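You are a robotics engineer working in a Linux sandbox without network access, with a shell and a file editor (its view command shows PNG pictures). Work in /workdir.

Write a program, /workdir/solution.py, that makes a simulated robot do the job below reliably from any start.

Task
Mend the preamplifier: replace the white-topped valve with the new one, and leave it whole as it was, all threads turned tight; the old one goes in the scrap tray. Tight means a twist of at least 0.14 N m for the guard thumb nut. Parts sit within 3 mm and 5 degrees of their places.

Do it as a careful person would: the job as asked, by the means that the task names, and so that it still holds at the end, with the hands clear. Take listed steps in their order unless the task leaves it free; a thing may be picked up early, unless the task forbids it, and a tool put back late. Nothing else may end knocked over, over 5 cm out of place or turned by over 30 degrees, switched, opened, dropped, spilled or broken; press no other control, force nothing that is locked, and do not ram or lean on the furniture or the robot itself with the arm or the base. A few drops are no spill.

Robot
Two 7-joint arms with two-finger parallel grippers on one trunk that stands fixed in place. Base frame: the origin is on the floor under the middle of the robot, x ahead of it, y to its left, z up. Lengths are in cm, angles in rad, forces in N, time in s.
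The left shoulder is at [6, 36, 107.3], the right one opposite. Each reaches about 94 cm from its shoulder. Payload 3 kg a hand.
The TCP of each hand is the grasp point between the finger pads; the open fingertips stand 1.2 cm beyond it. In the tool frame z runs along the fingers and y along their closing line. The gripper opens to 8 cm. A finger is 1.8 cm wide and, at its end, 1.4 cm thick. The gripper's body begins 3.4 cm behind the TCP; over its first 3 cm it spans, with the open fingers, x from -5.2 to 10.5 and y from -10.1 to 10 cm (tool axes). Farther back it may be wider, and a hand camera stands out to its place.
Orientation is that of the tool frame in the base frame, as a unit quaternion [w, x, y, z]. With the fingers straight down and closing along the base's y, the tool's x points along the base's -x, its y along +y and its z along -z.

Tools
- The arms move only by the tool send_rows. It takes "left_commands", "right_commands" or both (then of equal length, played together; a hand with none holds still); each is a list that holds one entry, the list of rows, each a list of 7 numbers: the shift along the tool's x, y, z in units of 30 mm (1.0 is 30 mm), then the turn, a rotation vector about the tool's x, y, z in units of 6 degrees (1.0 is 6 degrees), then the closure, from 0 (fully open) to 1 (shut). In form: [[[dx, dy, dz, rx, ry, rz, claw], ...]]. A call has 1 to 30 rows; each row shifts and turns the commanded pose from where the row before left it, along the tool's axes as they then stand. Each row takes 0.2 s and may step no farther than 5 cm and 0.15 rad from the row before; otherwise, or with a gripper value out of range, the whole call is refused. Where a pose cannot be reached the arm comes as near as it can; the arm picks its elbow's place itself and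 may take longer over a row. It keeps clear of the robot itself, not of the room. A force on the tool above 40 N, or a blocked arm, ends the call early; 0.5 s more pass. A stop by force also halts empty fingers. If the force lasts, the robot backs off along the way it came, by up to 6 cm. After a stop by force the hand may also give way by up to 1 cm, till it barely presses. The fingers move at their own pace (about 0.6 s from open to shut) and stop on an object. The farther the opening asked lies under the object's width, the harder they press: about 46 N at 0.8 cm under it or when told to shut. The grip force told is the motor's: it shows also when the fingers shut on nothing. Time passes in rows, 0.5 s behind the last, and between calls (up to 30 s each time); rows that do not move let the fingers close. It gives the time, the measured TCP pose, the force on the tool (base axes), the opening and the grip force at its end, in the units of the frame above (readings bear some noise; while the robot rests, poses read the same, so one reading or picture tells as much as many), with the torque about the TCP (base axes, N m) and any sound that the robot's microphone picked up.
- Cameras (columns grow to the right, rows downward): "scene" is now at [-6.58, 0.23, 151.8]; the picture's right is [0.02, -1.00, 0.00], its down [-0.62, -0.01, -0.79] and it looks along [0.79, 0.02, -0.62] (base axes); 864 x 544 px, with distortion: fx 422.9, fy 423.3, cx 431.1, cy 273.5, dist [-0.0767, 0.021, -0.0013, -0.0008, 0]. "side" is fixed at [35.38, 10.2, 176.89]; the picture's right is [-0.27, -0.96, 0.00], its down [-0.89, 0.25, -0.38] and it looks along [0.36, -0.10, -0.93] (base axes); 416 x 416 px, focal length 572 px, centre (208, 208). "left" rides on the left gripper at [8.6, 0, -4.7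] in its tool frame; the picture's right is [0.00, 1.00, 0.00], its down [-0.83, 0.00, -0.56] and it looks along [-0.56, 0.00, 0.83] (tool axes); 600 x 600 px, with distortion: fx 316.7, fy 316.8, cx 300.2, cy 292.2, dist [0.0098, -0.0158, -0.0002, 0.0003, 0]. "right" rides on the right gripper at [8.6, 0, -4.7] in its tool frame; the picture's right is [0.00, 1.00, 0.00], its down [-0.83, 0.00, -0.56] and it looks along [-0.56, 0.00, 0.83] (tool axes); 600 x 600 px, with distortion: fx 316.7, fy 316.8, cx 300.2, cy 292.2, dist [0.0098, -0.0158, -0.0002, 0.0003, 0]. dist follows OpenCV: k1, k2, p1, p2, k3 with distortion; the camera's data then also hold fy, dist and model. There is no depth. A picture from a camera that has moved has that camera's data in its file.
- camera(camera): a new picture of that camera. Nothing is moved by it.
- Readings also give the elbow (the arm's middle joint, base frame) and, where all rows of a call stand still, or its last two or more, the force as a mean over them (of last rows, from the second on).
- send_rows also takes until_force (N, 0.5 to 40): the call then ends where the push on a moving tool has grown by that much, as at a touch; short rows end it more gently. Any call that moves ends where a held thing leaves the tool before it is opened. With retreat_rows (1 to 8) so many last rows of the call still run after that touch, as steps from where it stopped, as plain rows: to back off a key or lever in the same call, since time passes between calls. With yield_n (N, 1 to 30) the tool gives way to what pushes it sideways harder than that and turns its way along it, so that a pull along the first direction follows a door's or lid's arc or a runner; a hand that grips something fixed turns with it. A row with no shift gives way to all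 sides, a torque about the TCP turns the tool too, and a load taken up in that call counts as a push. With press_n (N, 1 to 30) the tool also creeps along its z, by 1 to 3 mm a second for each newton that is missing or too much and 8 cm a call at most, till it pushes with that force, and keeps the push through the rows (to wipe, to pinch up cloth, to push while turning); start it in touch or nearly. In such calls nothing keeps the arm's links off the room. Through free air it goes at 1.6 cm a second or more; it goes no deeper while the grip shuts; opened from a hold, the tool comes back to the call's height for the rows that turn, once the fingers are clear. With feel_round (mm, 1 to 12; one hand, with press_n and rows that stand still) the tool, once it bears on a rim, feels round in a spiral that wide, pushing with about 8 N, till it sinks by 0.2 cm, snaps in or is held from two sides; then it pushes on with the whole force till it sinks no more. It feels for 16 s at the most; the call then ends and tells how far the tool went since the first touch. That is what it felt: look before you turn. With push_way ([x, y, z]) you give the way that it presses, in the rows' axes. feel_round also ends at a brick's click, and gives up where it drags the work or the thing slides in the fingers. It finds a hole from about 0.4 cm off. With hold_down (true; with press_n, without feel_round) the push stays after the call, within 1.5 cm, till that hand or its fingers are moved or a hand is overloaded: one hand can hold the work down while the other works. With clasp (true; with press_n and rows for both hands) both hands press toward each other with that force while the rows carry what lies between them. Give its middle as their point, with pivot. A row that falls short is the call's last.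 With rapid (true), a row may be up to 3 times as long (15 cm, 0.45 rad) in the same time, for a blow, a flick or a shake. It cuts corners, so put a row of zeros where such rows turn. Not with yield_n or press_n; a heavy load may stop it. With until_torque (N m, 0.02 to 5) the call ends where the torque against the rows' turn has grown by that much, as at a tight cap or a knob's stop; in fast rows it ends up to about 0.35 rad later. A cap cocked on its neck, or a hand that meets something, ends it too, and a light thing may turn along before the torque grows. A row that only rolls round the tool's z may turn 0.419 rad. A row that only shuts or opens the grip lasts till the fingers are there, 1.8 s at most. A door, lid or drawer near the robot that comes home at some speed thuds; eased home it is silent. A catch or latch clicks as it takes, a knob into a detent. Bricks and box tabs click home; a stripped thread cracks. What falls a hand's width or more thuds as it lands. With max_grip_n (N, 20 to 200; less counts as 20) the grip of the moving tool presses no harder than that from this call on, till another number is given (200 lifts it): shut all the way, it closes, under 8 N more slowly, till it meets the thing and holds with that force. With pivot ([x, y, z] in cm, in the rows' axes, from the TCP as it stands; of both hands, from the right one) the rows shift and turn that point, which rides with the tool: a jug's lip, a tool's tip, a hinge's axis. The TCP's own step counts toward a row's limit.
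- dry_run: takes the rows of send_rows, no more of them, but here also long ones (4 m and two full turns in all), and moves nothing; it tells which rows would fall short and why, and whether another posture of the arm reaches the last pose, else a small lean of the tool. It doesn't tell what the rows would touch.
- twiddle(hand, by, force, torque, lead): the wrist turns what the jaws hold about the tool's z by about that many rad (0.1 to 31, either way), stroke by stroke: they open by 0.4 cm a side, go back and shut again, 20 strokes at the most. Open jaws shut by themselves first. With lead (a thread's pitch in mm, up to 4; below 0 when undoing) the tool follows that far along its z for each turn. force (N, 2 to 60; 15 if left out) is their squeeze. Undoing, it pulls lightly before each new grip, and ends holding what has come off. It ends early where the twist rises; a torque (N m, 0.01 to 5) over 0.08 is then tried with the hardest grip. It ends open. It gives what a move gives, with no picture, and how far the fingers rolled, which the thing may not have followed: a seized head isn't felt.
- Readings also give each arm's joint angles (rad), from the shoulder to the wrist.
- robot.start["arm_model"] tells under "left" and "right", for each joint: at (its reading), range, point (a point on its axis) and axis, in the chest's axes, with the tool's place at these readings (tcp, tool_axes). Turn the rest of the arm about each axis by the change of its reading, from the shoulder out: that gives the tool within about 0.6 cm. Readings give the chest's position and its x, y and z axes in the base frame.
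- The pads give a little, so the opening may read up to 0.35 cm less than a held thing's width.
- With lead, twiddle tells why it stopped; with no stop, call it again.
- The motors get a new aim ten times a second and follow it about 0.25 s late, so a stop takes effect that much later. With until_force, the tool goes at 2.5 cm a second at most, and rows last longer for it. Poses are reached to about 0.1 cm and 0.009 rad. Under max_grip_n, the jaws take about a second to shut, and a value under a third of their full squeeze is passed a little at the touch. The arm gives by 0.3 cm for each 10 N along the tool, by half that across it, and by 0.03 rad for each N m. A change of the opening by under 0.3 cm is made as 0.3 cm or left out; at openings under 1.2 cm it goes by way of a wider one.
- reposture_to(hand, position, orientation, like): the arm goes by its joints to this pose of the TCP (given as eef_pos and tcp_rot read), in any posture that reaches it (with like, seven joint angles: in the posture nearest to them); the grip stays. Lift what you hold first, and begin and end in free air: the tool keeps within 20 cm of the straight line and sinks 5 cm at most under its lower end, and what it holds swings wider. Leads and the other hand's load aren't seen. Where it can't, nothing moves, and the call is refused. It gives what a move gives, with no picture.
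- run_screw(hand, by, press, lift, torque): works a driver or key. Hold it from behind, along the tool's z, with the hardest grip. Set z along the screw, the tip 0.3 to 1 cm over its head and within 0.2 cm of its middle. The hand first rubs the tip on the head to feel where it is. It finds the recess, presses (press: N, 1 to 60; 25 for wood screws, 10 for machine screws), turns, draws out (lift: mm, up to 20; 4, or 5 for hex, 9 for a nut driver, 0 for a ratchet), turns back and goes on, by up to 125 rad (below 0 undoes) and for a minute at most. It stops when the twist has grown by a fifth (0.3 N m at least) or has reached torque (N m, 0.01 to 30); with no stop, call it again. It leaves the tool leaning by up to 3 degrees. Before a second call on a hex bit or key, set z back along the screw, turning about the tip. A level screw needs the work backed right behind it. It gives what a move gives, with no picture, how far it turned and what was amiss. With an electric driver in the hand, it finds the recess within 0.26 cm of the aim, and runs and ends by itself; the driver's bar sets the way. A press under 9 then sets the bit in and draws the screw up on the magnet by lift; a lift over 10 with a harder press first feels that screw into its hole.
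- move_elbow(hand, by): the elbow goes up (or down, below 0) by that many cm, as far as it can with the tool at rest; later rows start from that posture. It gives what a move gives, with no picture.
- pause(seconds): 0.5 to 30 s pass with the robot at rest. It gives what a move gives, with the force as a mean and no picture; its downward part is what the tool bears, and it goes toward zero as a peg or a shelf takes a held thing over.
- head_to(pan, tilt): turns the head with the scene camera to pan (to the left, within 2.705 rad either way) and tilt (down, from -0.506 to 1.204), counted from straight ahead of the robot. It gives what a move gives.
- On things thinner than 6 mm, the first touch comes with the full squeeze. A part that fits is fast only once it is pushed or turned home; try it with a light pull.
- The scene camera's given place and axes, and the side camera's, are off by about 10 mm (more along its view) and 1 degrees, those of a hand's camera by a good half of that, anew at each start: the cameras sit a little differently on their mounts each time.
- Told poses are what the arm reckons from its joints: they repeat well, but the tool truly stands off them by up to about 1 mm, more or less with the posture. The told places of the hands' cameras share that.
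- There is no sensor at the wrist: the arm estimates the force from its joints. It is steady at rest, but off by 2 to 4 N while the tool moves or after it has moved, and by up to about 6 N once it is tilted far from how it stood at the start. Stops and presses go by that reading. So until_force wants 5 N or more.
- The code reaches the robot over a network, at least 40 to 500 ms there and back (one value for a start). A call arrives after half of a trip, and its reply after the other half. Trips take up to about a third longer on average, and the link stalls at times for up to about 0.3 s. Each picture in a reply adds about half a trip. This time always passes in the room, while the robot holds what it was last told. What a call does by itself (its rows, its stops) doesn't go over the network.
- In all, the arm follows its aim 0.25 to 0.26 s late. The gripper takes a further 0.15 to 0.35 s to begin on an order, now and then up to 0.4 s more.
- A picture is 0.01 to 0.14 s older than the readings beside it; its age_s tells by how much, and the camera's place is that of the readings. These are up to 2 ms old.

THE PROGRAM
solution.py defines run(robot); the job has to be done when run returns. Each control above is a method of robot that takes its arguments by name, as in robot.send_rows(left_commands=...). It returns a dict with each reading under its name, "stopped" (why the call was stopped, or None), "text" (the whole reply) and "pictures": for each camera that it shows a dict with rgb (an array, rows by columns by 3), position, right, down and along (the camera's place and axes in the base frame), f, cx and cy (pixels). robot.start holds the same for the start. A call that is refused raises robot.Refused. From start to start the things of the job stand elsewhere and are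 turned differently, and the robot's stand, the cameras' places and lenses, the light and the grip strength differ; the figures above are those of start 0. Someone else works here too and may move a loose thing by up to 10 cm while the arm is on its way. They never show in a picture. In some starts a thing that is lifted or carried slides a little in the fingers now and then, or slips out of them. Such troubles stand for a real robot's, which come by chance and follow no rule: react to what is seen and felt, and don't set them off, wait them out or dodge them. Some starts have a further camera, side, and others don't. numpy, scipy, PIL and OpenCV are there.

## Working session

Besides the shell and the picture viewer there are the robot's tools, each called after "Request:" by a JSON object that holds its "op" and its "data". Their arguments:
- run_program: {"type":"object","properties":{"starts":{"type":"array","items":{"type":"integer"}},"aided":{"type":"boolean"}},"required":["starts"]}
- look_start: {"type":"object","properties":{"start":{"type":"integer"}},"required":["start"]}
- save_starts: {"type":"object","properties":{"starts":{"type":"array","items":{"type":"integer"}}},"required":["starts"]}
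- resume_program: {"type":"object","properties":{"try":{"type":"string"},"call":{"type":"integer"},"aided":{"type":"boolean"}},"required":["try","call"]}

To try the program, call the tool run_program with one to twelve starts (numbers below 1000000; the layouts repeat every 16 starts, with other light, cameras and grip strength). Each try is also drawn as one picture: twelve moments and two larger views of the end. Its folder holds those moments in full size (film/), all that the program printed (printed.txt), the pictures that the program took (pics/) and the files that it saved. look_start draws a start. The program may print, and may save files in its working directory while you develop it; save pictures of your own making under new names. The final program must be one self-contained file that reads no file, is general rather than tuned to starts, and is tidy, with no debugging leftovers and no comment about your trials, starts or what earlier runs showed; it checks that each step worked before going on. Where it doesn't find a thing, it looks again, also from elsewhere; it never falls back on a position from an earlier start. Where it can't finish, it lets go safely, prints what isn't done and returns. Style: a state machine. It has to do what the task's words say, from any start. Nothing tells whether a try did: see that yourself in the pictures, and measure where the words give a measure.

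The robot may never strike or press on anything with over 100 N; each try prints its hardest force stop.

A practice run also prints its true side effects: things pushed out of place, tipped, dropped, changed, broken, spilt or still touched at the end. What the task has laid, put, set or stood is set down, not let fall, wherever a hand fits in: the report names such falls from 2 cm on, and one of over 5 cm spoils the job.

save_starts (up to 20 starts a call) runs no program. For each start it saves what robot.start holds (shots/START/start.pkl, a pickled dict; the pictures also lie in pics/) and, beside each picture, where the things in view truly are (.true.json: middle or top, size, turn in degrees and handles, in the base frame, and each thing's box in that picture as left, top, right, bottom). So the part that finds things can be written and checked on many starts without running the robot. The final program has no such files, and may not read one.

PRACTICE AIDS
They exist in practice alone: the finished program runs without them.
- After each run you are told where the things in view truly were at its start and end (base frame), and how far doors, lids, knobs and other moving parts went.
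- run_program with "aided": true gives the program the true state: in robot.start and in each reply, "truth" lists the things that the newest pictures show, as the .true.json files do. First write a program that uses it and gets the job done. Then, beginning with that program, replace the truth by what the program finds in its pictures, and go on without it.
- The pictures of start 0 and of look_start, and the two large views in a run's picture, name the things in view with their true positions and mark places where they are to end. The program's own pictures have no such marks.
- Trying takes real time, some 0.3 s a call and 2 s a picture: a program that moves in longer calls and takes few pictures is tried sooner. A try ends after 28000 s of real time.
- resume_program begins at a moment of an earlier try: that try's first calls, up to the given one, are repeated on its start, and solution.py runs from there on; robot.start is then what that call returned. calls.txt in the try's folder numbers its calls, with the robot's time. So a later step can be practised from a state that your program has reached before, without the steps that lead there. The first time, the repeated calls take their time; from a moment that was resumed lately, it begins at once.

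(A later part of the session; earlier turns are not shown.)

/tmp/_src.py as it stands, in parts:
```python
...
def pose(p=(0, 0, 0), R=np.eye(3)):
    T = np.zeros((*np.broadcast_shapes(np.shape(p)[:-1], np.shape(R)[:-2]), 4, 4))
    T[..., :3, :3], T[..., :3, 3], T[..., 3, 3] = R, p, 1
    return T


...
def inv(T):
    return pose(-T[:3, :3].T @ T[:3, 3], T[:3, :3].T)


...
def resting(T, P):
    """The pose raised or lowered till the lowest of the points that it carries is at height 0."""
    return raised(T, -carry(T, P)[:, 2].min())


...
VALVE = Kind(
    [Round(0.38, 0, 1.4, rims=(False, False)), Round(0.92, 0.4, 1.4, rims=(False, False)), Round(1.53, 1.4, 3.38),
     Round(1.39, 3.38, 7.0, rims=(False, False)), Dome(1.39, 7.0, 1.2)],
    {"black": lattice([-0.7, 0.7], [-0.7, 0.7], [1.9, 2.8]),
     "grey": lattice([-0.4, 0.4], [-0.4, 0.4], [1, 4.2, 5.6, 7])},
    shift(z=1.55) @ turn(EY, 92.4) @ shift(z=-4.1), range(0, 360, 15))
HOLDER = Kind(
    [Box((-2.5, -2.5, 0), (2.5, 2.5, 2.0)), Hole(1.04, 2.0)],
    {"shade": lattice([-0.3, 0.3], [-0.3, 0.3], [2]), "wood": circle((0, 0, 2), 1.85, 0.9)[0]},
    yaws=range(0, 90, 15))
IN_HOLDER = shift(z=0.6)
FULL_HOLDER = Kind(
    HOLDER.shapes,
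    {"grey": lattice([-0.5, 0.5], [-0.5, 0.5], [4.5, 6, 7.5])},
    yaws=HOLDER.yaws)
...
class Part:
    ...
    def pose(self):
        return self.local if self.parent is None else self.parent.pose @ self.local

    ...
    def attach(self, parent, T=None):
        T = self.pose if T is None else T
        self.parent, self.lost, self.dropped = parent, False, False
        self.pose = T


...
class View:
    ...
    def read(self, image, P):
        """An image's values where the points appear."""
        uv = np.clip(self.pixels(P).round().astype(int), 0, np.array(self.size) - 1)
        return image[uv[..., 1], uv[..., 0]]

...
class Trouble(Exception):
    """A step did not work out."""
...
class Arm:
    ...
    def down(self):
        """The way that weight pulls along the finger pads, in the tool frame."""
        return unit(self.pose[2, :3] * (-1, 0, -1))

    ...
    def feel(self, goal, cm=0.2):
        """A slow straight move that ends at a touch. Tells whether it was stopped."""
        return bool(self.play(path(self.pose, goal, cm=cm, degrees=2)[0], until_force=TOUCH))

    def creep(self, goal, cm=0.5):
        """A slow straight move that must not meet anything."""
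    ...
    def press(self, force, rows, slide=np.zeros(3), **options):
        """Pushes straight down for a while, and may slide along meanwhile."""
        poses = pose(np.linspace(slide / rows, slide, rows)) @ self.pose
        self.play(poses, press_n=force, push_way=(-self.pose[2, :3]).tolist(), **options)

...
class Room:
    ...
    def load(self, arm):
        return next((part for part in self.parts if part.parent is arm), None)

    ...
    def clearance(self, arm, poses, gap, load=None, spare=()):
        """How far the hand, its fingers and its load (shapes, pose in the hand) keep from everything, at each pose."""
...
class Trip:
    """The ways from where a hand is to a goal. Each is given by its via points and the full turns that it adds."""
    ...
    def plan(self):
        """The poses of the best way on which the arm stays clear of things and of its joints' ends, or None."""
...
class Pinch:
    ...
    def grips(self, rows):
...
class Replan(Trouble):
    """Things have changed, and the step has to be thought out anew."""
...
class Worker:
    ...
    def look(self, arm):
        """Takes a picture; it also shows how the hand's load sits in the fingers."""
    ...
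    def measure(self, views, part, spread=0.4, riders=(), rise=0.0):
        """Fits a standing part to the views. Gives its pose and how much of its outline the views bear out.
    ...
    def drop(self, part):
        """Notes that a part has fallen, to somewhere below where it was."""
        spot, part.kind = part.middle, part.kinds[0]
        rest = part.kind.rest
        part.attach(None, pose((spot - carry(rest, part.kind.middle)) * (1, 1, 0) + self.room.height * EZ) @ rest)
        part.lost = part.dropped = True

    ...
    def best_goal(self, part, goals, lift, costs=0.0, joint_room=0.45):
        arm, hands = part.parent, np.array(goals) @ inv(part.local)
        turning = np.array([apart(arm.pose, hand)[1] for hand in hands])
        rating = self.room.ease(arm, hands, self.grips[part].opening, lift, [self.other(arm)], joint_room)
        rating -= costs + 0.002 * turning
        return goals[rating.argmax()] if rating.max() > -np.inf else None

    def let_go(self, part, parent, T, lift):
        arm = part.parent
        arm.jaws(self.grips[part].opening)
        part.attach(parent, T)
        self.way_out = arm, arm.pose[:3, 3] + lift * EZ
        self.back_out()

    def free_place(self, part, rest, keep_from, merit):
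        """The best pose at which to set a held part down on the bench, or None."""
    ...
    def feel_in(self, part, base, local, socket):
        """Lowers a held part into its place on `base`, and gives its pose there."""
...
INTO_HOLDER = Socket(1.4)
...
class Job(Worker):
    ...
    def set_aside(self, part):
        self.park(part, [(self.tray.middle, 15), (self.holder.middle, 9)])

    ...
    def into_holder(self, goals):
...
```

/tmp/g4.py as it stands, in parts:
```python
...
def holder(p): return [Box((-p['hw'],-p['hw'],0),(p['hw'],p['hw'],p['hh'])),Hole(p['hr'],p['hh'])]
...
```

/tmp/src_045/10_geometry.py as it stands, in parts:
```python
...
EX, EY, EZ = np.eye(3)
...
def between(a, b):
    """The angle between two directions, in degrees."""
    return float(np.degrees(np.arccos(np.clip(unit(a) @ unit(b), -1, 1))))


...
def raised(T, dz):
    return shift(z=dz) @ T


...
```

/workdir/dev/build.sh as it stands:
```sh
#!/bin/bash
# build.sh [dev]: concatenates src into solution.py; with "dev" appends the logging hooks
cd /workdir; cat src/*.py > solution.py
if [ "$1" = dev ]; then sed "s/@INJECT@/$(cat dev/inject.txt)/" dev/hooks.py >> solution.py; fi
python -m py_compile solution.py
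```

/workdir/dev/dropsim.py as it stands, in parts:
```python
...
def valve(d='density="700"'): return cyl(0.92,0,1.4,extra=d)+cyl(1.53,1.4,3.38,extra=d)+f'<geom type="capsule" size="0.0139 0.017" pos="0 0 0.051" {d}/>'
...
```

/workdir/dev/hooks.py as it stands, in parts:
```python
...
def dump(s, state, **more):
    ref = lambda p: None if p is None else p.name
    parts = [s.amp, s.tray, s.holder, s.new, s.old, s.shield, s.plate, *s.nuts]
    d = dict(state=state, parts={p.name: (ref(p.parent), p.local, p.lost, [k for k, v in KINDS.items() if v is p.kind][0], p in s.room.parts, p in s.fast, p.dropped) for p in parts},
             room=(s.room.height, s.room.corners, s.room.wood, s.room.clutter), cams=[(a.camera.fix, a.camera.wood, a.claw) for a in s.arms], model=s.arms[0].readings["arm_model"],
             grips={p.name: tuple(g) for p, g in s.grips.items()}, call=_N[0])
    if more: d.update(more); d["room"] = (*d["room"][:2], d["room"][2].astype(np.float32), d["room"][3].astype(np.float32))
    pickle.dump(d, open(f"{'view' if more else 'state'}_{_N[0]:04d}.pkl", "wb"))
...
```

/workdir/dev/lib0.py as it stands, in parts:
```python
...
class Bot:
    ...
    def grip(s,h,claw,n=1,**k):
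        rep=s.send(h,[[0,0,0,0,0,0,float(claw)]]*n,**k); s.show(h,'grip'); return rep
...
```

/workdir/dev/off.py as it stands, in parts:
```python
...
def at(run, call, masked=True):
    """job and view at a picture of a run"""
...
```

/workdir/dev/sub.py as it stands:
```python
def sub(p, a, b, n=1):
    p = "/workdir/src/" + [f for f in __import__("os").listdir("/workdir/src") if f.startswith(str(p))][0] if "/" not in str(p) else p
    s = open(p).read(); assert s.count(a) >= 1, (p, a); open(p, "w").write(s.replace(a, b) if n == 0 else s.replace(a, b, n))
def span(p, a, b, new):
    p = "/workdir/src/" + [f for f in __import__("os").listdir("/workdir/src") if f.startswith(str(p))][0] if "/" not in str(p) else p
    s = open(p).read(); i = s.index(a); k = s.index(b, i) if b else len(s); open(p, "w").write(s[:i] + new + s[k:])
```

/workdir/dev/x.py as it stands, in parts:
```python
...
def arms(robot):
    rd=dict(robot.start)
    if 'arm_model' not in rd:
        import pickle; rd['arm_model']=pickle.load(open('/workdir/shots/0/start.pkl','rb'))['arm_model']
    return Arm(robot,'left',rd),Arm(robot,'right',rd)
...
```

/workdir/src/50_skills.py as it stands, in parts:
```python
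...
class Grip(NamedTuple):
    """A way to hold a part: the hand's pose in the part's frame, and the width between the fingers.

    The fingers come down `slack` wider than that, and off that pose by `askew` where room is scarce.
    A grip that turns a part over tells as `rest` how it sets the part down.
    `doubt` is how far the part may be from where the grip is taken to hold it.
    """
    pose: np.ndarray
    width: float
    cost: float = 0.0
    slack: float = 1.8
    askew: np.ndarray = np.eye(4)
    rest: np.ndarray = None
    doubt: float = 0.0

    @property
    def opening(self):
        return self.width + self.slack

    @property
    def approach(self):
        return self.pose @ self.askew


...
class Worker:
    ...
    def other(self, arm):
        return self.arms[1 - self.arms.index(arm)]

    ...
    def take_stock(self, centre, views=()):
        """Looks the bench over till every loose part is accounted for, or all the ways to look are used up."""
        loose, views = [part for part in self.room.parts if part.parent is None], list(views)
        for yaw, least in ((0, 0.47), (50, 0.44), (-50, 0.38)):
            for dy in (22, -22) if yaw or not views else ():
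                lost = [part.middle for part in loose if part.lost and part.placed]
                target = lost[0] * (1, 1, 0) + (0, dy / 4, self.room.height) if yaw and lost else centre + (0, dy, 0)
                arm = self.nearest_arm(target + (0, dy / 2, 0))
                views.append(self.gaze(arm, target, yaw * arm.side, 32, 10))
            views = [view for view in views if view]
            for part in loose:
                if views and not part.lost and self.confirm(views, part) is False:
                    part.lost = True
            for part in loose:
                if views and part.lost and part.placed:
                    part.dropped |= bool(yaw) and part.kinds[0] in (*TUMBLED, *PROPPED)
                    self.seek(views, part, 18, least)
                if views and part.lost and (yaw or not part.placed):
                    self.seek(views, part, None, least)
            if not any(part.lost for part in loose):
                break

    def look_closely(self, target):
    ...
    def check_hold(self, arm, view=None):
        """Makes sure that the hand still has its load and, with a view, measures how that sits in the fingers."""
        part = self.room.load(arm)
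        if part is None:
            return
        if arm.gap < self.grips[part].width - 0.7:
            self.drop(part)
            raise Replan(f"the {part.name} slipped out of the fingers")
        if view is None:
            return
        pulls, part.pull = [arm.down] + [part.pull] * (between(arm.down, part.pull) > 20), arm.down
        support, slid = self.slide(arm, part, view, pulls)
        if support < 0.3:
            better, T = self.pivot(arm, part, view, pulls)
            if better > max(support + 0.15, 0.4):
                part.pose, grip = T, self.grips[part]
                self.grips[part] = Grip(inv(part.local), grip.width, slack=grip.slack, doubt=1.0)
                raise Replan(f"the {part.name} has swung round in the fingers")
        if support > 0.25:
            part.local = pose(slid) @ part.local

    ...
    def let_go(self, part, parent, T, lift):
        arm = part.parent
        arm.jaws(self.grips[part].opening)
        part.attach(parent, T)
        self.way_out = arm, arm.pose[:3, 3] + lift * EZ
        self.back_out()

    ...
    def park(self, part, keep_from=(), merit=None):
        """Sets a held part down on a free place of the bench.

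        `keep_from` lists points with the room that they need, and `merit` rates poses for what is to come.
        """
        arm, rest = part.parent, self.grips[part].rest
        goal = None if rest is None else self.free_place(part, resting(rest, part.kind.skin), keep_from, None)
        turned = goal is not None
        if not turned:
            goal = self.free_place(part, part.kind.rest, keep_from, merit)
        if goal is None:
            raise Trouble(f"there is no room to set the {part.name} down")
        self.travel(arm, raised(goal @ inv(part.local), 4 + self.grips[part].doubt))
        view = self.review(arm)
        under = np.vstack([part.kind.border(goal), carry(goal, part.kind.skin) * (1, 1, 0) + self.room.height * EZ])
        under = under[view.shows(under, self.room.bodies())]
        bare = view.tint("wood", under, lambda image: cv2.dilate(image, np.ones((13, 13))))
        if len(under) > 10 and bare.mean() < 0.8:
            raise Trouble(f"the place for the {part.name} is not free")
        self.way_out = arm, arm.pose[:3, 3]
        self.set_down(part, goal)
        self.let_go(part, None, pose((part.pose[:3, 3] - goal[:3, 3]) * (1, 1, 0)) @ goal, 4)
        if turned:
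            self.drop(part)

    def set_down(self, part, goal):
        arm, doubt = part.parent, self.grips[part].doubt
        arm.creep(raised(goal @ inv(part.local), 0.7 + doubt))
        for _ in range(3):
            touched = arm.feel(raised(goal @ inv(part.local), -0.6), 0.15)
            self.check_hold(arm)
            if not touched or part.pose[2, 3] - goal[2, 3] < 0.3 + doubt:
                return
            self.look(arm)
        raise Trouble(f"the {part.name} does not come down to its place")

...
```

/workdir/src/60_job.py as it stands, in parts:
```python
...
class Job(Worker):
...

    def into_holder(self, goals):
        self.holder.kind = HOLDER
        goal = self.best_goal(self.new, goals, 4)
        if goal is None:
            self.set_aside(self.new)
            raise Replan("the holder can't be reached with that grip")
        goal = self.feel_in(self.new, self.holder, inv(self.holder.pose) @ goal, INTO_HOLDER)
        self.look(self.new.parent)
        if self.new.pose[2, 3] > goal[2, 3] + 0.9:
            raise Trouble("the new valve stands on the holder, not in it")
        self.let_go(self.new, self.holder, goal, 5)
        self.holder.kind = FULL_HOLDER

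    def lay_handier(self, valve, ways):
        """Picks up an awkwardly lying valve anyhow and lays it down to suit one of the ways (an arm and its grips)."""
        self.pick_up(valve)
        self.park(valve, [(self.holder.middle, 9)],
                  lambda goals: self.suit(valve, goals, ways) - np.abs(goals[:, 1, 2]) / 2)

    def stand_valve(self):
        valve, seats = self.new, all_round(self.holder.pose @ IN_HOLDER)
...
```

```bash
cd /workdir; cat > /tmp/e5.py <<'EOF'
exec(open("dev/sub.py").read())
sub(50, '''        if turned:
            self.drop(part)
''', '''        if turned or grip.doubt:
            self.drop(part)
''')
sub(50, '''        arm, rest = part.parent, self.grips[part].rest
        goal = None if rest is None else self.free_place(part, resting(rest, part.kind.skin), keep_from, None)
''', '''        arm, grip = part.parent, self.grips[part]
        goal = None if grip.rest is None else self.free_place(part, resting(grip.rest, part.kind.skin), keep_from, None)
''')
sub(50, "4 + self.grips[part].doubt))", "4 + grip.doubt))")
span(60, "    def into_holder(", "    def lay_handier", '''    def into_holder(self, goals):
        valve, arm, self.holder.kind = self.new, self.new.parent, HOLDER
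        goal = self.best_goal(valve, goals, 4)
        if goal is None:
            self.set_aside(valve)
            raise Replan("the holder can't be reached with that grip")
        goal = self.feel_in(valve, self.holder, inv(self.holder.pose) @ goal, INTO_HOLDER)
        self.look(arm)
        if valve.pose[2, 3] > goal[2, 3] + 0.9:
            raise Trouble("the new valve stands on the holder, not in it")
        self.let_go(valve, self.holder, goal, 5)
        self.check_standing(arm)

    def check_standing(self, arm):
        if self.measure([self.look(arm)], self.new, 0.2)[1] < 0.35:
            self.drop(self.new)
            raise Trouble("the new valve did not stay in the holder")
        self.holder.kind = FULL_HOLDER

''')
EOF
python /tmp/e5.py; awk 'length > 120' src/*.py; cat > dev/x_fallen.py <<'EOF'
j.arms[0].claw = 1 - 4.55 / 8
def _stop(): raise Gone
j.undo_nuts = _stop
if j.new.parent is not j.holder: j.new.attach(j.holder, j.holder.pose @ IN_HOLDER)
_first = [1]; _sv = j.stand_valve
def _stand():
    if _first: _first.pop(); j.holder.kind = HOLDER; j.check_standing(j.arms[0])
    return _sv()
j.stand_valve = _stand
EOF
python - <<'EOF'
import pickle
d = pickle.load(open("/workdir/runs/046_start125/state_0059.pkl","rb")); d["state"]="STAND_VALVE"; pickle.dump(d, open("/workdir/runs/046_start125/state_0059.pkl","wb"))
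EOF
./dev/build.sh dev
```

```text
(no output)
```

Request:
{"op": "resume_program", "data": {"try": "runs/046_start125", "call": 50, "aided": true}}

```text
start 125: the program ran to its end; ended at 428 s after 84 calls; force stops 0; side effects: amp valve is still touched; picture: runs/048_start125/film.png
truly, at the start (base frame, cm): guard plate middle [71.1, 15.0, 93.9], turned -90.0 degrees; valve middle [69.2, 39.5, 81.5], turned 82.0 degrees; valve shield middle [71.1, 15.0, 88.8], turned -90.0 degrees; guard thumb nut middle [71.1, 20.6, 95.1], turned -90.0 degrees; guard thumb nut middle [71.1, 9.4, 95.1], turned -90.0 degrees; white-topped valve middle [71.1, 15.0, 88.7], turned -90.0 degrees; scrap tray top [73.6, -19.8, 80.4], turned -57.0 degrees; scrap tray middle [73.6, -19.8, 81.2], turned -57.0 degrees; pencil middle [92.3, -13.4, 88.9], turned -29.0 degrees; pen middle [92.6, -16.5, 87.5], turned 29.0 degrees; pen middle [94.9, -17.8, 87.5], turned 91.0 degrees
truly, at the end (base frame, cm): guard plate middle [71.1, 15.0, 93.9], turned -90.0 degrees; valve middle [48.3, 36.0, 115.9], turned -13.0 degrees; valve shield middle [71.1, 15.0, 88.8], turned -90.0 degrees; guard thumb nut middle [71.1, 20.6, 95.1], turned -90.0 degrees; guard thumb nut middle [71.1, 9.4, 95.1], turned -90.0 degrees; white-topped valve middle [71.1, 15.0, 88.7], turned -90.0 degrees; scrap tray top [73.6, -19.8, 80.4], turned -57.0 degrees
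truly, parts that move: top sideboard drawer slides from 0 (shut) to 308 (open) mm: 0 at the start, 0 to 0 on the way, 0 at the end
Trying to stand the new valve in the holder: the new valve has swung round in the fingers
Trying to stand the new valve in the holder: there is no room to set the new valve down
Trying to stand the new valve in the holder: there is no room to set the new valve down
Trying to stand the new valve in the holder: there is no room to set the new valve down
Trying to stand the new valve in the holder: there is no room to set the new valve down
Trying to stand the new valve in the holder: there is no room to set the new valve down
Trying to stand the new valve in the holder: there is no room to set the new valve down
Trying to stand the new valve in the holder: there is no room to set the new valve down
Trying to stand the new valve in the holder: there is no room to set the new valve down
Trying to stand the new valve in the holder: there is no room to set the new valve down
Trying to stand the new valve in the holder: there is no room to set the new valve down
Trying to stand the new valve in the holder: there is no room to set the new valve down
Trying to stand the new valve in the holder: there is no room to set the new valve down
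Trying to stand the new valve in the holder: there is no room to set the new valve down
Trying to stand the new valve in the holder: there is no room to set the new valve down
Not done: stand the new valve in the holder; undo the thumb nuts; take off the guard plate; take off the shield; put the old valve in the scrap tray; fit the new valve; put the shield back; put the guard plate back; tighten the thumb nuts; check the work
```

Request:
{"op": "resume_program", "data": {"try": "runs/046_start125", "call": 59, "aided": true}}

```text
start 125: the program ran to its end; ended at 575 s after 209 calls; force stops 0; side effects: none; picture: runs/049_start125/film.png
truly, at the start (base frame, cm): guard plate middle [71.1, 15.0, 93.9], turned -90.0 degrees; valve middle [69.2, 39.5, 81.5], turned 82.0 degrees; valve shield middle [71.1, 15.0, 88.8], turned -90.0 degrees; guard thumb nut middle [71.1, 20.6, 95.1], turned -90.0 degrees; guard thumb nut middle [71.1, 9.4, 95.1], turned -90.0 degrees; white-topped valve middle [71.1, 15.0, 88.7], turned -90.0 degrees; scrap tray top [73.6, -19.8, 80.4], turned -57.0 degrees; scrap tray middle [73.6, -19.8, 81.2], turned -57.0 degrees; pencil middle [92.3, -13.4, 88.9], turned -29.0 degrees; pen middle [92.6, -16.5, 87.5], turned 29.0 degrees; pen middle [94.9, -17.8, 87.5], turned 91.0 degrees
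truly, at the end (base frame, cm): guard plate middle [71.1, 15.0, 93.9], turned -90.0 degrees; valve middle [75.5, 31.2, 83.5], turned 35.0 degrees; valve shield middle [71.1, 15.0, 88.8], turned -90.0 degrees; guard thumb nut middle [71.1, 20.6, 95.1], turned -90.0 degrees; guard thumb nut middle [71.1, 9.4, 95.1], turned -90.0 degrees; white-topped valve middle [71.1, 15.0, 88.7], turned -90.0 degrees; scrap tray top [73.6, -19.8, 80.4], turned -57.0 degrees
truly, parts that move: top sideboard drawer slides from 0 (shut) to 308 (open) mm: 0 at the start, 0 to 0 on the way, 0 at the end
Trying to stand the new valve in the holder: the new valve did not stay in the holder
Trying to stand the new valve in the holder: not to be found: the holder
Trying to stand the new valve in the holder: not to be found: the holder
Trying to stand the new valve in the holder: not to be found: the holder
Trying to stand the new valve in the holder: not to be found: the holder
Trying to stand the new valve in the holder: not to be found: the holder
Trying to stand the new valve in the holder: not to be found: the holder
Trying to stand the new valve in the holder: not to be found: the holder
Trying to stand the new valve in the holder: not to be found: the holder
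Trying to stand the new valve in the holder: not to be found: the holder
Trying to stand the new valve in the holder: not to be found: the holder
Trying to stand the new valve in the holder: not to be found: the holder
Trying to stand the new valve in the holder: not to be found: the holder
Trying to stand the new valve in the holder: not to be found: the holder
Trying to stand the new valve in the holder: not to be found: the holder
Not done: stand the new valve in the holder; undo the thumb nuts; take off the guard plate; take off the shield; put the old valve in the scrap tray; fit the new valve; put the shield back; put the guard plate back; tighten the thumb nuts; check the work
```

```bash
cd /workdir; cut -c1-200 runs/048_start125/log.txt | sed 's/ q=\[.*\] cpu/ cpu/' | head -24; echo; cut -c1-200 runs/049_start125/log.txt | sed 's/ q=\[.*\] cpu/ cpu/' | grep -v "camera  " | head -70
```

```text
[50 116s] STATE STAND_VALVE
[51 119s]     l send_rows 6  p=[75.49 31.81 89.2 ] yaw=131.7 lean=78.0 F=[-2.4  0.9 -1. ] Mz=0.22 gap=2.63 cpu=0.5
[51 119s]   vantage holder [-4.7   5.19  0.  ]
[52 121s]     l send_rows 5  p=[70.8  37.01 89.3 ] yaw=131.3 lean=78.0 F=[-1.5  0.2 -1.9] Mz=0.21 gap=2.63 cpu=0.0
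[53 121s]     l camera   p=[70.8  37.01 89.3 ] yaw=131.3 lean=78.0 F=[-1.5  0.2 -1.9] Mz=0.21 gap=2.63 cpu=0.0
[53 121s]   SLIDE new valve sup=0.24 move=[0.29 0.   1.36] belief ERR [-0.72 -0.12 -1.76] yaw -47.8/122.0 tilt 0.2/25
[53 121s]   PIVOT new valve sup=0.75 (1.2030685270688506, 22.887479758344625) ERR [-0.24 -0.06 -0.16] yaw -48.0/122.0 tilt 22.9/25
[53 121s] TROUBLE STAND_VALVE: the new valve has swung round in the fingers
[53 121s] STATE STAND_VALVE
[53 121s] TROUBLE STAND_VALVE: there is no room to set the new valve down
[54 139s]     l send_rows 30  p=[58.26 36.92 99.78] yaw=-0.0 lean=9.9 F=[ 2.   1.6 -0.9] Mz=0.11 gap=2.63 cpu=10.7
[55 140s]     l send_rows 1  p=[58.16 36.91 99.8 ] yaw=-0.0 lean=9.9 F=[ 1.3  1.1 -1.2] Mz=0.20 gap=2.63 cpu=0.0
[56 140s]     l camera   p=[58.16 36.91 99.8 ] yaw=-0.0 lean=9.9 F=[ 1.3  1.1 -1.2] Mz=0.20 gap=2.63 cpu=0.0
[56 140s]   hold new valve sup=0.53 move=[0. 0. 0.] belief ERR [-0.22  0.08 -0.16] yaw 179.6/-18.0 tilt 65.0/60
[57 143s]     l send_rows 8  p=[ 48.06  35.98 118.41] yaw=-0.1 lean=0.3 F=[ 0.2  1.  -1. ] Mz=-0.23 gap=2.63 cpu=0.5
[58 146s]     r send_rows 11  p=[58.54 -8.53 99.79] yaw=-0.5 lean=9.8 F=[ 0.7 -2.1 -0.2] Mz=0.01 gap=7.99 cpu=0.1
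[59 146s]     r camera   p=[58.54 -8.53 99.79] yaw=-0.5 lean=9.8 F=[ 0.7 -2.1 -0.2] Mz=0.01 gap=7.99 cpu=0.0
[59 146s]   measure preamplifier sup=0.55 d=[ 0.01 -0.06  0.  ] at [71.16 14.9  79.88] 0.02 
[59 146s]   measure scrap tray sup=0.80 d=[0.21 0.2  0.  ] at [ 73.82 -19.78  79.88] 123.59 ERR [ 0.22  0.02 -0.12] yaw 123.6/-57.0 tilt 0.0/0
[59 146s]   measure holder sup=0.94 d=[-0.05 -0.08  0.  ] at [75.58 31.54 79.88] -3.64 
[59 146s] STATE STAND_VALVE
[59 146s] TROUBLE STAND_VALVE: there is no room to set the new valve down
[60 159s]     r send_rows 11  p=[ 48.02 -36.09 118.25] yaw=0.3 lean=0.2 F=[ 0.5  1.  -2.7] Mz=0.02 gap=7.99 cpu=9.6
[61 162s]     l send_rows 8  p=[58.26 36.92 99.78] yaw=0.2 lean=10.1 F=[ 0.   1.4 -1.7] Mz=0.09 gap=2.63 cpu=0.3

[60 141s]   measure new valve sup=0.13 d=[-0.14 -0.16  0.  ] at [75.48 31.46 80.48] -3.14 ERR [-0.02  0.26  1.08] yaw -3.1/35.0 tilt 0.0/92
[60 141s] TROUBLE STAND_VALVE: the new valve did not stay in the holder
[61 147s]     l send_rows 23  p=[72.51 31.62 96.97] yaw=0.2 lean=0.2 F=[ 2.2  1.3 -1.7] Mz=0.03 gap=4.54 cpu=0.2
[63 152s]     l send_rows 14  p=[ 73.8   36.65 100.26] yaw=-70.0 lean=0.3 F=[0.6 1.4 0.3] Mz=0.00 gap=4.54 cpu=0.2
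[64 152s]   seat new valve [0.  0.  0.6] 0.27
[65 156s]     l send_rows 14  p=[70.25 31.63 97.44] yaw=-0.1 lean=0.2 F=[1.1 2.8 0. ] Mz=0.24 gap=4.54 cpu=0.2
[67 160s]     l send_rows 12  p=[71.94 34.71 93.65] yaw=-70.4 lean=11.8 F=[-1.1  0.8  0.7] Mz=0.14 gap=4.54 cpu=0.2
[68 160s]   look_below new valve -> None [([75.5, 31.2, 83.5], 35.0, 92)]
[68 160s]   measure preamplifier sup=0.53 d=[-0.05 -0.04  0.  ] at [71.1  14.92 79.88] -0.18 
[68 160s]   measure holder sup=0.44 d=[ 0.22 -0.17 -0.  ] at [75.84 31.45 79.88] -0.68 ERR [-0.06  0.05 -0.12] yaw -0.7/-91.0 tilt 0.0/0
[68 160s]   NOT CONFIRMED holder
[68 160s]   seek holder False
[68 160s]   seek new valve True PROPPED1_2 [78.15 27.95 83.74] ERR [ 0.16 -0.05 -0.4 ] yaw -42.9/35.0 tilt 98.9/92
[69 170s]     l send_rows 19  p=[ 65.89  30.01 100.29] yaw=50.3 lean=10.3 F=[1.  1.5 0.2] Mz=-0.18 gap=4.54 cpu=5.4
[71 172s]     l send_rows 4  p=[ 66.    19.45 100.5 ] yaw=50.6 lean=9.9 F=[ 0.3  1.4 -0.1] Mz=-0.02 gap=4.54 cpu=0.2
[72 172s]   measure preamplifier sup=0.57 d=[ 0.08  0.02 -0.  ] at [71.17 14.94 79.88] 0.15 
[72 172s]   measure new valve sup=0.63 d=[0.02 0.02 0.  ] at [78.17 27.97 83.74] -42.38 ERR [ 0.15 -0.05 -0.4 ] yaw -42.4/35.0 tilt 98.9/92
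[72 172s]   seek holder False
[72 172s]   seek holder False
[73 179s]     l send_rows 16  p=[ 66.06  44.25 100.39] yaw=-50.4 lean=10.1 F=[ 0.2  1.4 -0.4] Mz=-0.13 gap=4.54 cpu=2.4
[75 181s]     l send_rows 4  p=[ 65.93  33.75 100.08] yaw=-50.7 lean=9.8 F=[0.7 2.5 0.4] Mz=0.02 gap=4.54 cpu=0.2
[76 181s]   measure preamplifier sup=0.57 d=[-0. -0. -0.] at [71.17 14.94 79.88] 0.15 
[76 181s]   measure scrap tray sup=0.78 d=[0.01 0.07 0.  ] at [ 73.62 -19.91  79.88] 123.18 
[76 181s]   measure new valve sup=0.65 d=[ 0.02  0.02 -0.  ] at [78.19 27.99 83.74] -41.76 ERR [ 0.14 -0.06 -0.4 ] yaw -41.8/35.0 tilt 98.9/92
[76 181s]   seek holder False
[76 181s]   seek holder False
[77 187s]     l send_rows 9  p=[72.71 30.88 95.92] yaw=0.2 lean=0.3 F=[ 0.3  1.7 -1.2] Mz=0.11 gap=4.54 cpu=3.0
[79 191s]     l send_rows 12  p=[72.25 34.02 95.3 ] yaw=-70.8 lean=11.9 F=[1.  1.1 0. ] Mz=0.18 gap=4.54 cpu=0.2
[80 191s]   seek new valve True PROPPED1_2 [78.26 27.92 83.96] ERR [ 0.28 -0.19 -0.61] yaw -45.1/35.0 tilt 105.1/92
[80 191s] STATE STAND_VALVE
[80 191s] TROUBLE STAND_VALVE: not to be found: the holder
[81 197s]     l send_rows 12  p=[58.19 36.83 99.76] yaw=0.3 lean=10.2 F=[ 0.6  0.7 -0.3] Mz=0.01 gap=4.54 cpu=2.0
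[83 200s]     l send_rows 8  p=[ 47.91  36.1  118.26] yaw=-0.5 lean=0.3 F=[ 1.2  1.4 -0.3] Mz=0.06 gap=4.54 cpu=0.2
[84 203s]     r send_rows 11  p=[58.56 -8.58 99.85] yaw=-0.5 lean=9.9 F=[ 0.  -1.3 -0.5] Mz=0.03 gap=7.99 cpu=0.1
[85 203s]   measure preamplifier sup=0.55 d=[-0.04 -0.02 -0.  ] at [71.13 14.91 79.88] 0.12 
[85 203s]   measure scrap tray sup=0.76 d=[0.23 0.15 0.  ] at [ 73.85 -19.76  79.88] 123.64 ERR [ 0.25  0.04 -0.12] yaw 123.6/-57.0 tilt 0.0/0
[85 203s]   measure new valve sup=0.48 d=[0.04 0.02 0.  ] at [78.3  27.95 83.96] -45.42 ERR [ 0.34 -0.15 -0.61] yaw -45.4/35.0 tilt 105.1/92
[85 203s]   seek holder False
[86 207s]     r send_rows 11  p=[ 48.02 -36.01 118.27] yaw=-0.0 lean=0.3 F=[ 1.3  0.5 -0.5] Mz=-0.09 gap=7.99 cpu=0.6
[87 210s]     l send_rows 9  p=[ 65.97  30.04 100.22] yaw=50.7 lean=9.9 F=[ 1.4  1.5 -0.1] Mz=0.10 gap=4.54 cpu=0.1
[89 212s]     l send_rows 5  p=[ 65.99  19.53 100.62] yaw=50.1 lean=9.9 F=[-1.3  1.7 -1. ] Mz=0.05 gap=4.54 cpu=0.2
[90 212s]   measure preamplifier sup=0.63 d=[0.03 0.01 0.  ] at [71.16 14.92 79.88] 0.03 
[90 212s]   measure scrap tray sup=0.76 d=[-0. -0.  0.] at [ 73.85 -19.76  79.88] 123.72 ERR [ 0.25  0.04 -0.12] yaw 123.7/-57.0 tilt 0.0/0
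[90 212s]   measure new valve sup=0.43 d=[-0.08 -0.02 -0.  ] at [78.22 27.93 83.96] -46.82 ERR [ 0.34 -0.11 -0.61] yaw -46.8/35.0 tilt 105.1/92
[90 212s]   seek holder False
[90 212s]   seek holder False
[91 218s]     l send_rows 16  p=[ 65.75  44.17 100.36] yaw=-50.2 lean=10.1 F=[ 0.5  2.2 -0.9] Mz=-0.06 gap=4.54 cpu=1.7
[93 220s]     l send_rows 4  p=[ 66.03  33.77 100.2 ] yaw=-50.3 lean=9.8 F=[ 1.2  1.1 -0.4] Mz=-0.07 gap=4.54 cpu=0.2
[94 220s]   measure preamplifier sup=0.62 d=[0. 0. 0.] at [71.16 14.92 79.88] 0.02 
[94 220s]   measure scrap tray sup=0.59 d=[ 0.   -0.03 -0.  ] at [ 73.85 -19.79  79.88] 124.10 
[94 220s]   measure new valve sup=0.50 d=[-0.04 -0.05  0.  ] at [78.18 27.88 83.96] -46.66 ERR [ 0.29 -0.17 -0.61] yaw -46.7/35.0 tilt 105.1/92
[94 220s]   seek holder False
[94 220s]   seek holder False
[94 220s] STATE STAND_VALVE
[94 220s] TROUBLE STAND_VALVE: not to be found: the holder
[95 226s]     l send_rows 9  p=[58.25 36.91 99.71] yaw=-0.1 lean=10.3 F=[1.7 0.4 0.2] Mz=0.13 gap=4.54 cpu=2.3
[97 229s]     l send_rows 8  p=[ 48.05  35.98 118.33] yaw=-0.1 lean=0.3 F=[ 0.   2.4 -1. ] Mz=0.20 gap=4.54 cpu=0.2
[98 232s]     r send_rows 11  p=[58.39 -8.55 99.87] yaw=-0.4 lean=9.9 F=[-0.1 -1.5 -0.8] Mz=0.08 gap=7.99 cpu=0.1
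[99 232s]   measure preamplifier sup=0.56 d=[-0.06 -0.01  0.  ] at [71.1  14.91 79.88] 0.16 
[99 232s]   measure scrap tray sup=0.76 d=[-0.01  0.01  0.  ] at [ 73.84 -19.78  79.88] 123.81 ERR [ 0.24  0.02 -0.12] yaw 123.8/-57.0 tilt 0.0/0
[99 232s]   measure new valve sup=0.50 d=[ 0.1   0.04 -0.  ] at [78.28 27.92 83.96] -46.27 ERR [ 0.36 -0.14 -0.61] yaw -46.3/35.0 tilt 105.1/92
[99 232s]   seek holder False
[100 236s]     r send_rows 11  p=[ 48.19 -36.1  118.26] yaw=0.2 lean=0.2 F=[1.  1.3 0.1] Mz=-0.06 gap=7.99 cpu=0.6
[101 239s]     l send_rows 9  p=[ 65.9   29.97 100.2 ] yaw=50.7 lean=9.8 F=[-1.3  0.9 -0.2] Mz=0.05 gap=4.54 cpu=0.1
[103 241s]     l send_rows 4  p=[ 65.91  19.54 100.55] yaw=50.3 lean=9.9 F=[0.7 1.5 0. ] Mz=0.03 gap=4.54 cpu=0.2
[104 241s]   measure preamplifier sup=0.65 d=[ 0.04  0.02 -0.  ] at [71.14 14.92 79.88] 0.07 
[104 241s]   measure scrap tray sup=0.76 d=[-0.  0.  0.] at [ 73.84 -19.78  79.88] 123.79 ERR [ 0.24  0.02 -0.12] yaw 123.8/-57.0 tilt 0.0/0
[104 241s]   measure new valve sup=0.46 d=[-0.05 -0.03  0.  ] at [78.23 27.89 83.96] -48.20 ERR [ 0.42 -0.1  -0.61] yaw -48.2/35.0 tilt 105.1/92
[104 241s]   seek holder False
[104 241s]   seek holder False
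```

```bash
cd /workdir; cat > /tmp/e6.py <<'EOF'
exec(open("dev/sub.py").read())
sub(50, '''    A grip that turns a part over tells as `rest` how it sets the part down.
    `doubt` is how far the part may be from where the grip is taken to hold it.
''', '''    A grip that turns a part over, or in which the part has `swung` round, tells as `rest` how it sets the part down.
''')
sub(50, "    doubt: float = 0.0\n", "    swung: bool = False\n")
sub(50, '''                self.grips[part] = Grip(inv(part.local), grip.width, slack=grip.slack, doubt=1.0)
''', '''                rest = (part.kind.rest if grip.rest is None else grip.rest) @ grip.pose @ part.local
                self.grips[part] = Grip(inv(part.local), grip.width, slack=grip.slack, rest=rest, swung=True)
''')
sub(50, "4 + grip.doubt))", "4))")
sub(50, "if turned or grip.doubt:", "if turned or grip.swung:")
sub(50, '''        self.set_down(part, goal)
''', '''        if grip.swung:  # its low end lands first, and the bench swings it back
            arm.feel(goal @ inv(part.local), 0.3)
            arm.press(8, 25)
        else:
            self.set_down(part, goal)
''')
sub(50, '''        arm, doubt = part.parent, self.grips[part].doubt
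        arm.creep(raised(goal @ inv(part.local), 0.7 + doubt))
''', '''        arm = part.parent
        arm.creep(raised(goal @ inv(part.local), 0.7))
''')
sub(50, "< 0.3 + doubt:", "< 0.3:")
sub(50, '''            if not any(part.lost for part in loose):
                break
''', '''            for part in filter(self.is_covered, loose):
                part.lost = False
            if not any(part.lost for part in loose):
                break

    def is_covered(self, part):
        """Whether something that fell lies on top of where a part was, and so may hide it."""
        fallen = [other for other in self.room.parts if other.dropped and other.known]
        offsets = [other.middle - part.middle for other in fallen if part.placed and not part.dropped]
        return any(z > 0.3 and np.hypot(x, y) < 4.5 for x, y, z in offsets)
''')
EOF
python /tmp/e6.py; awk 'length > 120' src/*.py; sed -n '/def park/,/def line_up/p' src/50_skills.py; sed -n 73,80p src/10_geometry.py
cat > /tmp/r10.py <<'EOF'
exec(open("/workdir/dev/off.py").read())
for run, c in (("048_start125", 53), ("047_start125", 53), ("041_start106", 69)):
    j, arm, v = at(run, c, False)
    try: j.check_hold(arm, v)
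    except Replan as e: print(e)
    g = j.grips[j.new]; rest = resting(g.rest, VALVE.skin); print(rest, between(rest[:3,2], EZ))
    goal = j.free_place(j.new, rest, [(j.holder.middle, 9)], None); H = goal @ inv(j.new.local); print(goal[:3,3], H[:3,3], between(H[:3,2], -EZ))
    print([j.room.clearance(arm, raised(H, -d)[None], arm.gap)[:,0] for d in (0, 1, 2)], Trip(j.room, arm, raised(H, 4)).plan() is not None)
EOF
OMP_NUM_THREADS=1 timeout 500 python /tmp/r10.py
```

```text
    def park(self, part, keep_from=(), merit=None):
        """Sets a held part down on a free place of the bench.

        `keep_from` lists points with the room that they need, and `merit` rates poses for what is to come.
        """
        arm, grip = part.parent, self.grips[part]
        goal = None if grip.rest is None else self.free_place(part, resting(grip.rest, part.kind.skin), keep_from, None)
        turned = goal is not None
        if not turned:
            goal = self.free_place(part, part.kind.rest, keep_from, merit)
        if goal is None:
            raise Trouble(f"there is no room to set the {part.name} down")
        self.travel(arm, raised(goal @ inv(part.local), 4))
        view = self.review(arm)
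        under = np.vstack([part.kind.border(goal), carry(goal, part.kind.skin) * (1, 1, 0) + self.room.height * EZ])
        under = under[view.shows(under, self.room.bodies())]
        bare = view.tint("wood", under, lambda image: cv2.dilate(image, np.ones((13, 13))))
        if len(under) > 10 and bare.mean() < 0.8:
            raise Trouble(f"the place for the {part.name} is not free")
        self.way_out = arm, arm.pose[:3, 3]
        if grip.swung:  # its low end lands first, and the bench swings it back
            arm.feel(goal @ inv(part.local), 0.3)
            arm.press(8, 25)
        else:
            self.set_down(part, goal)
        self.let_go(part, None, pose((part.pose[:3, 3] - goal[:3, 3]) * (1, 1, 0)) @ goal, 4)
        if turned or grip.swung:
            self.drop(part)

    def set_down(self, part, goal):
        arm = part.parent
        arm.creep(raised(goal @ inv(part.local), 0.7))
        for _ in range(3):
            touched = arm.feel(raised(goal @ inv(part.local), -0.6), 0.15)
            self.check_hold(arm)
            if not touched or part.pose[2, 3] - goal[2, 3] < 0.3:
                return
            self.look(arm)
        raise Trouble(f"the {part.name} does not come down to its place")

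    def line_up(self, part, base, local, height):


def resting(T, P):
    """The pose raised or lowered till the lowest of the points that it carries is at height 0."""
    return raised(T, -carry(T, P)[:, 2].min())


def lattice(xs, ys, zs):
the new valve has swung round in the fingers
[[ 0.35  0.01  0.94 -3.77]
 [-0.    1.   -0.01 -0.03]
 [-0.94  0.    0.35  0.94]
 [ 0.    0.    0.    1.  ]] 69.51732567045201
[73.12 44.29 80.83] [70.64 39.94 84.08] 14.399999999999986
[array([2.93, 2.8 ]), array([2.51, 1.8 ]), array([1.91, 0.8 ])] True
the new valve has swung round in the fingers
[[ 0.19  0.01  0.98 -4.07]
 [-0.    1.   -0.01 -0.05]
 [-0.98  0.    0.19  1.23]
 [ 0.    0.    0.    1.  ]] 78.76974582604426
[73.26 44.56 81.11] [70.64 39.94 83.3 ] 14.400000000000011
[array([2.57, 2.02]), array([2.04, 1.02]), array([1.58, 0.02])] True
the new valve has swung round in the fingers
[[ 0.2   0.    0.98 -4.15]
 [ 0.    1.   -0.    0.05]
 [-0.98  0.    0.2   1.22]
 [ 0.    0.    0.    1.  ]] 78.54546767507824
[73.47 39.64 81.21] [70.43 34.47 82.67] 14.399999999999986
[array([2.58, 1.29]), array([2.  , 0.29]), array([ 1.15, -0.71])] True
```

```bash
cd /workdir && ls && cat dev/resume.txt && cat dev/build.sh && wc -l src/*.py
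```

```text
__pycache__
dev
pics
runs
shots
solution.py
src
start0
summ.py
046_start125 50 x_swing.py
046_start125 59 x_fallen.py
#!/bin/bash
# build.sh [dev]: concatenates src into solution.py; with "dev" appends the logging hooks
cd /workdir; cat src/*.py > solution.py
if [ "$1" = dev ]; then sed "s/@INJECT@/$(cat dev/inject.txt)/" dev/hooks.py >> solution.py; fi
python -m py_compile solution.py
    21 src/00_head.py
   238 src/10_geometry.py
   148 src/15_parts.py
   263 src/20_vision.py
   238 src/30_arm.py
   313 src/40_room.py
   665 src/50_skills.py
   590 src/60_job.py
  2476 total
```

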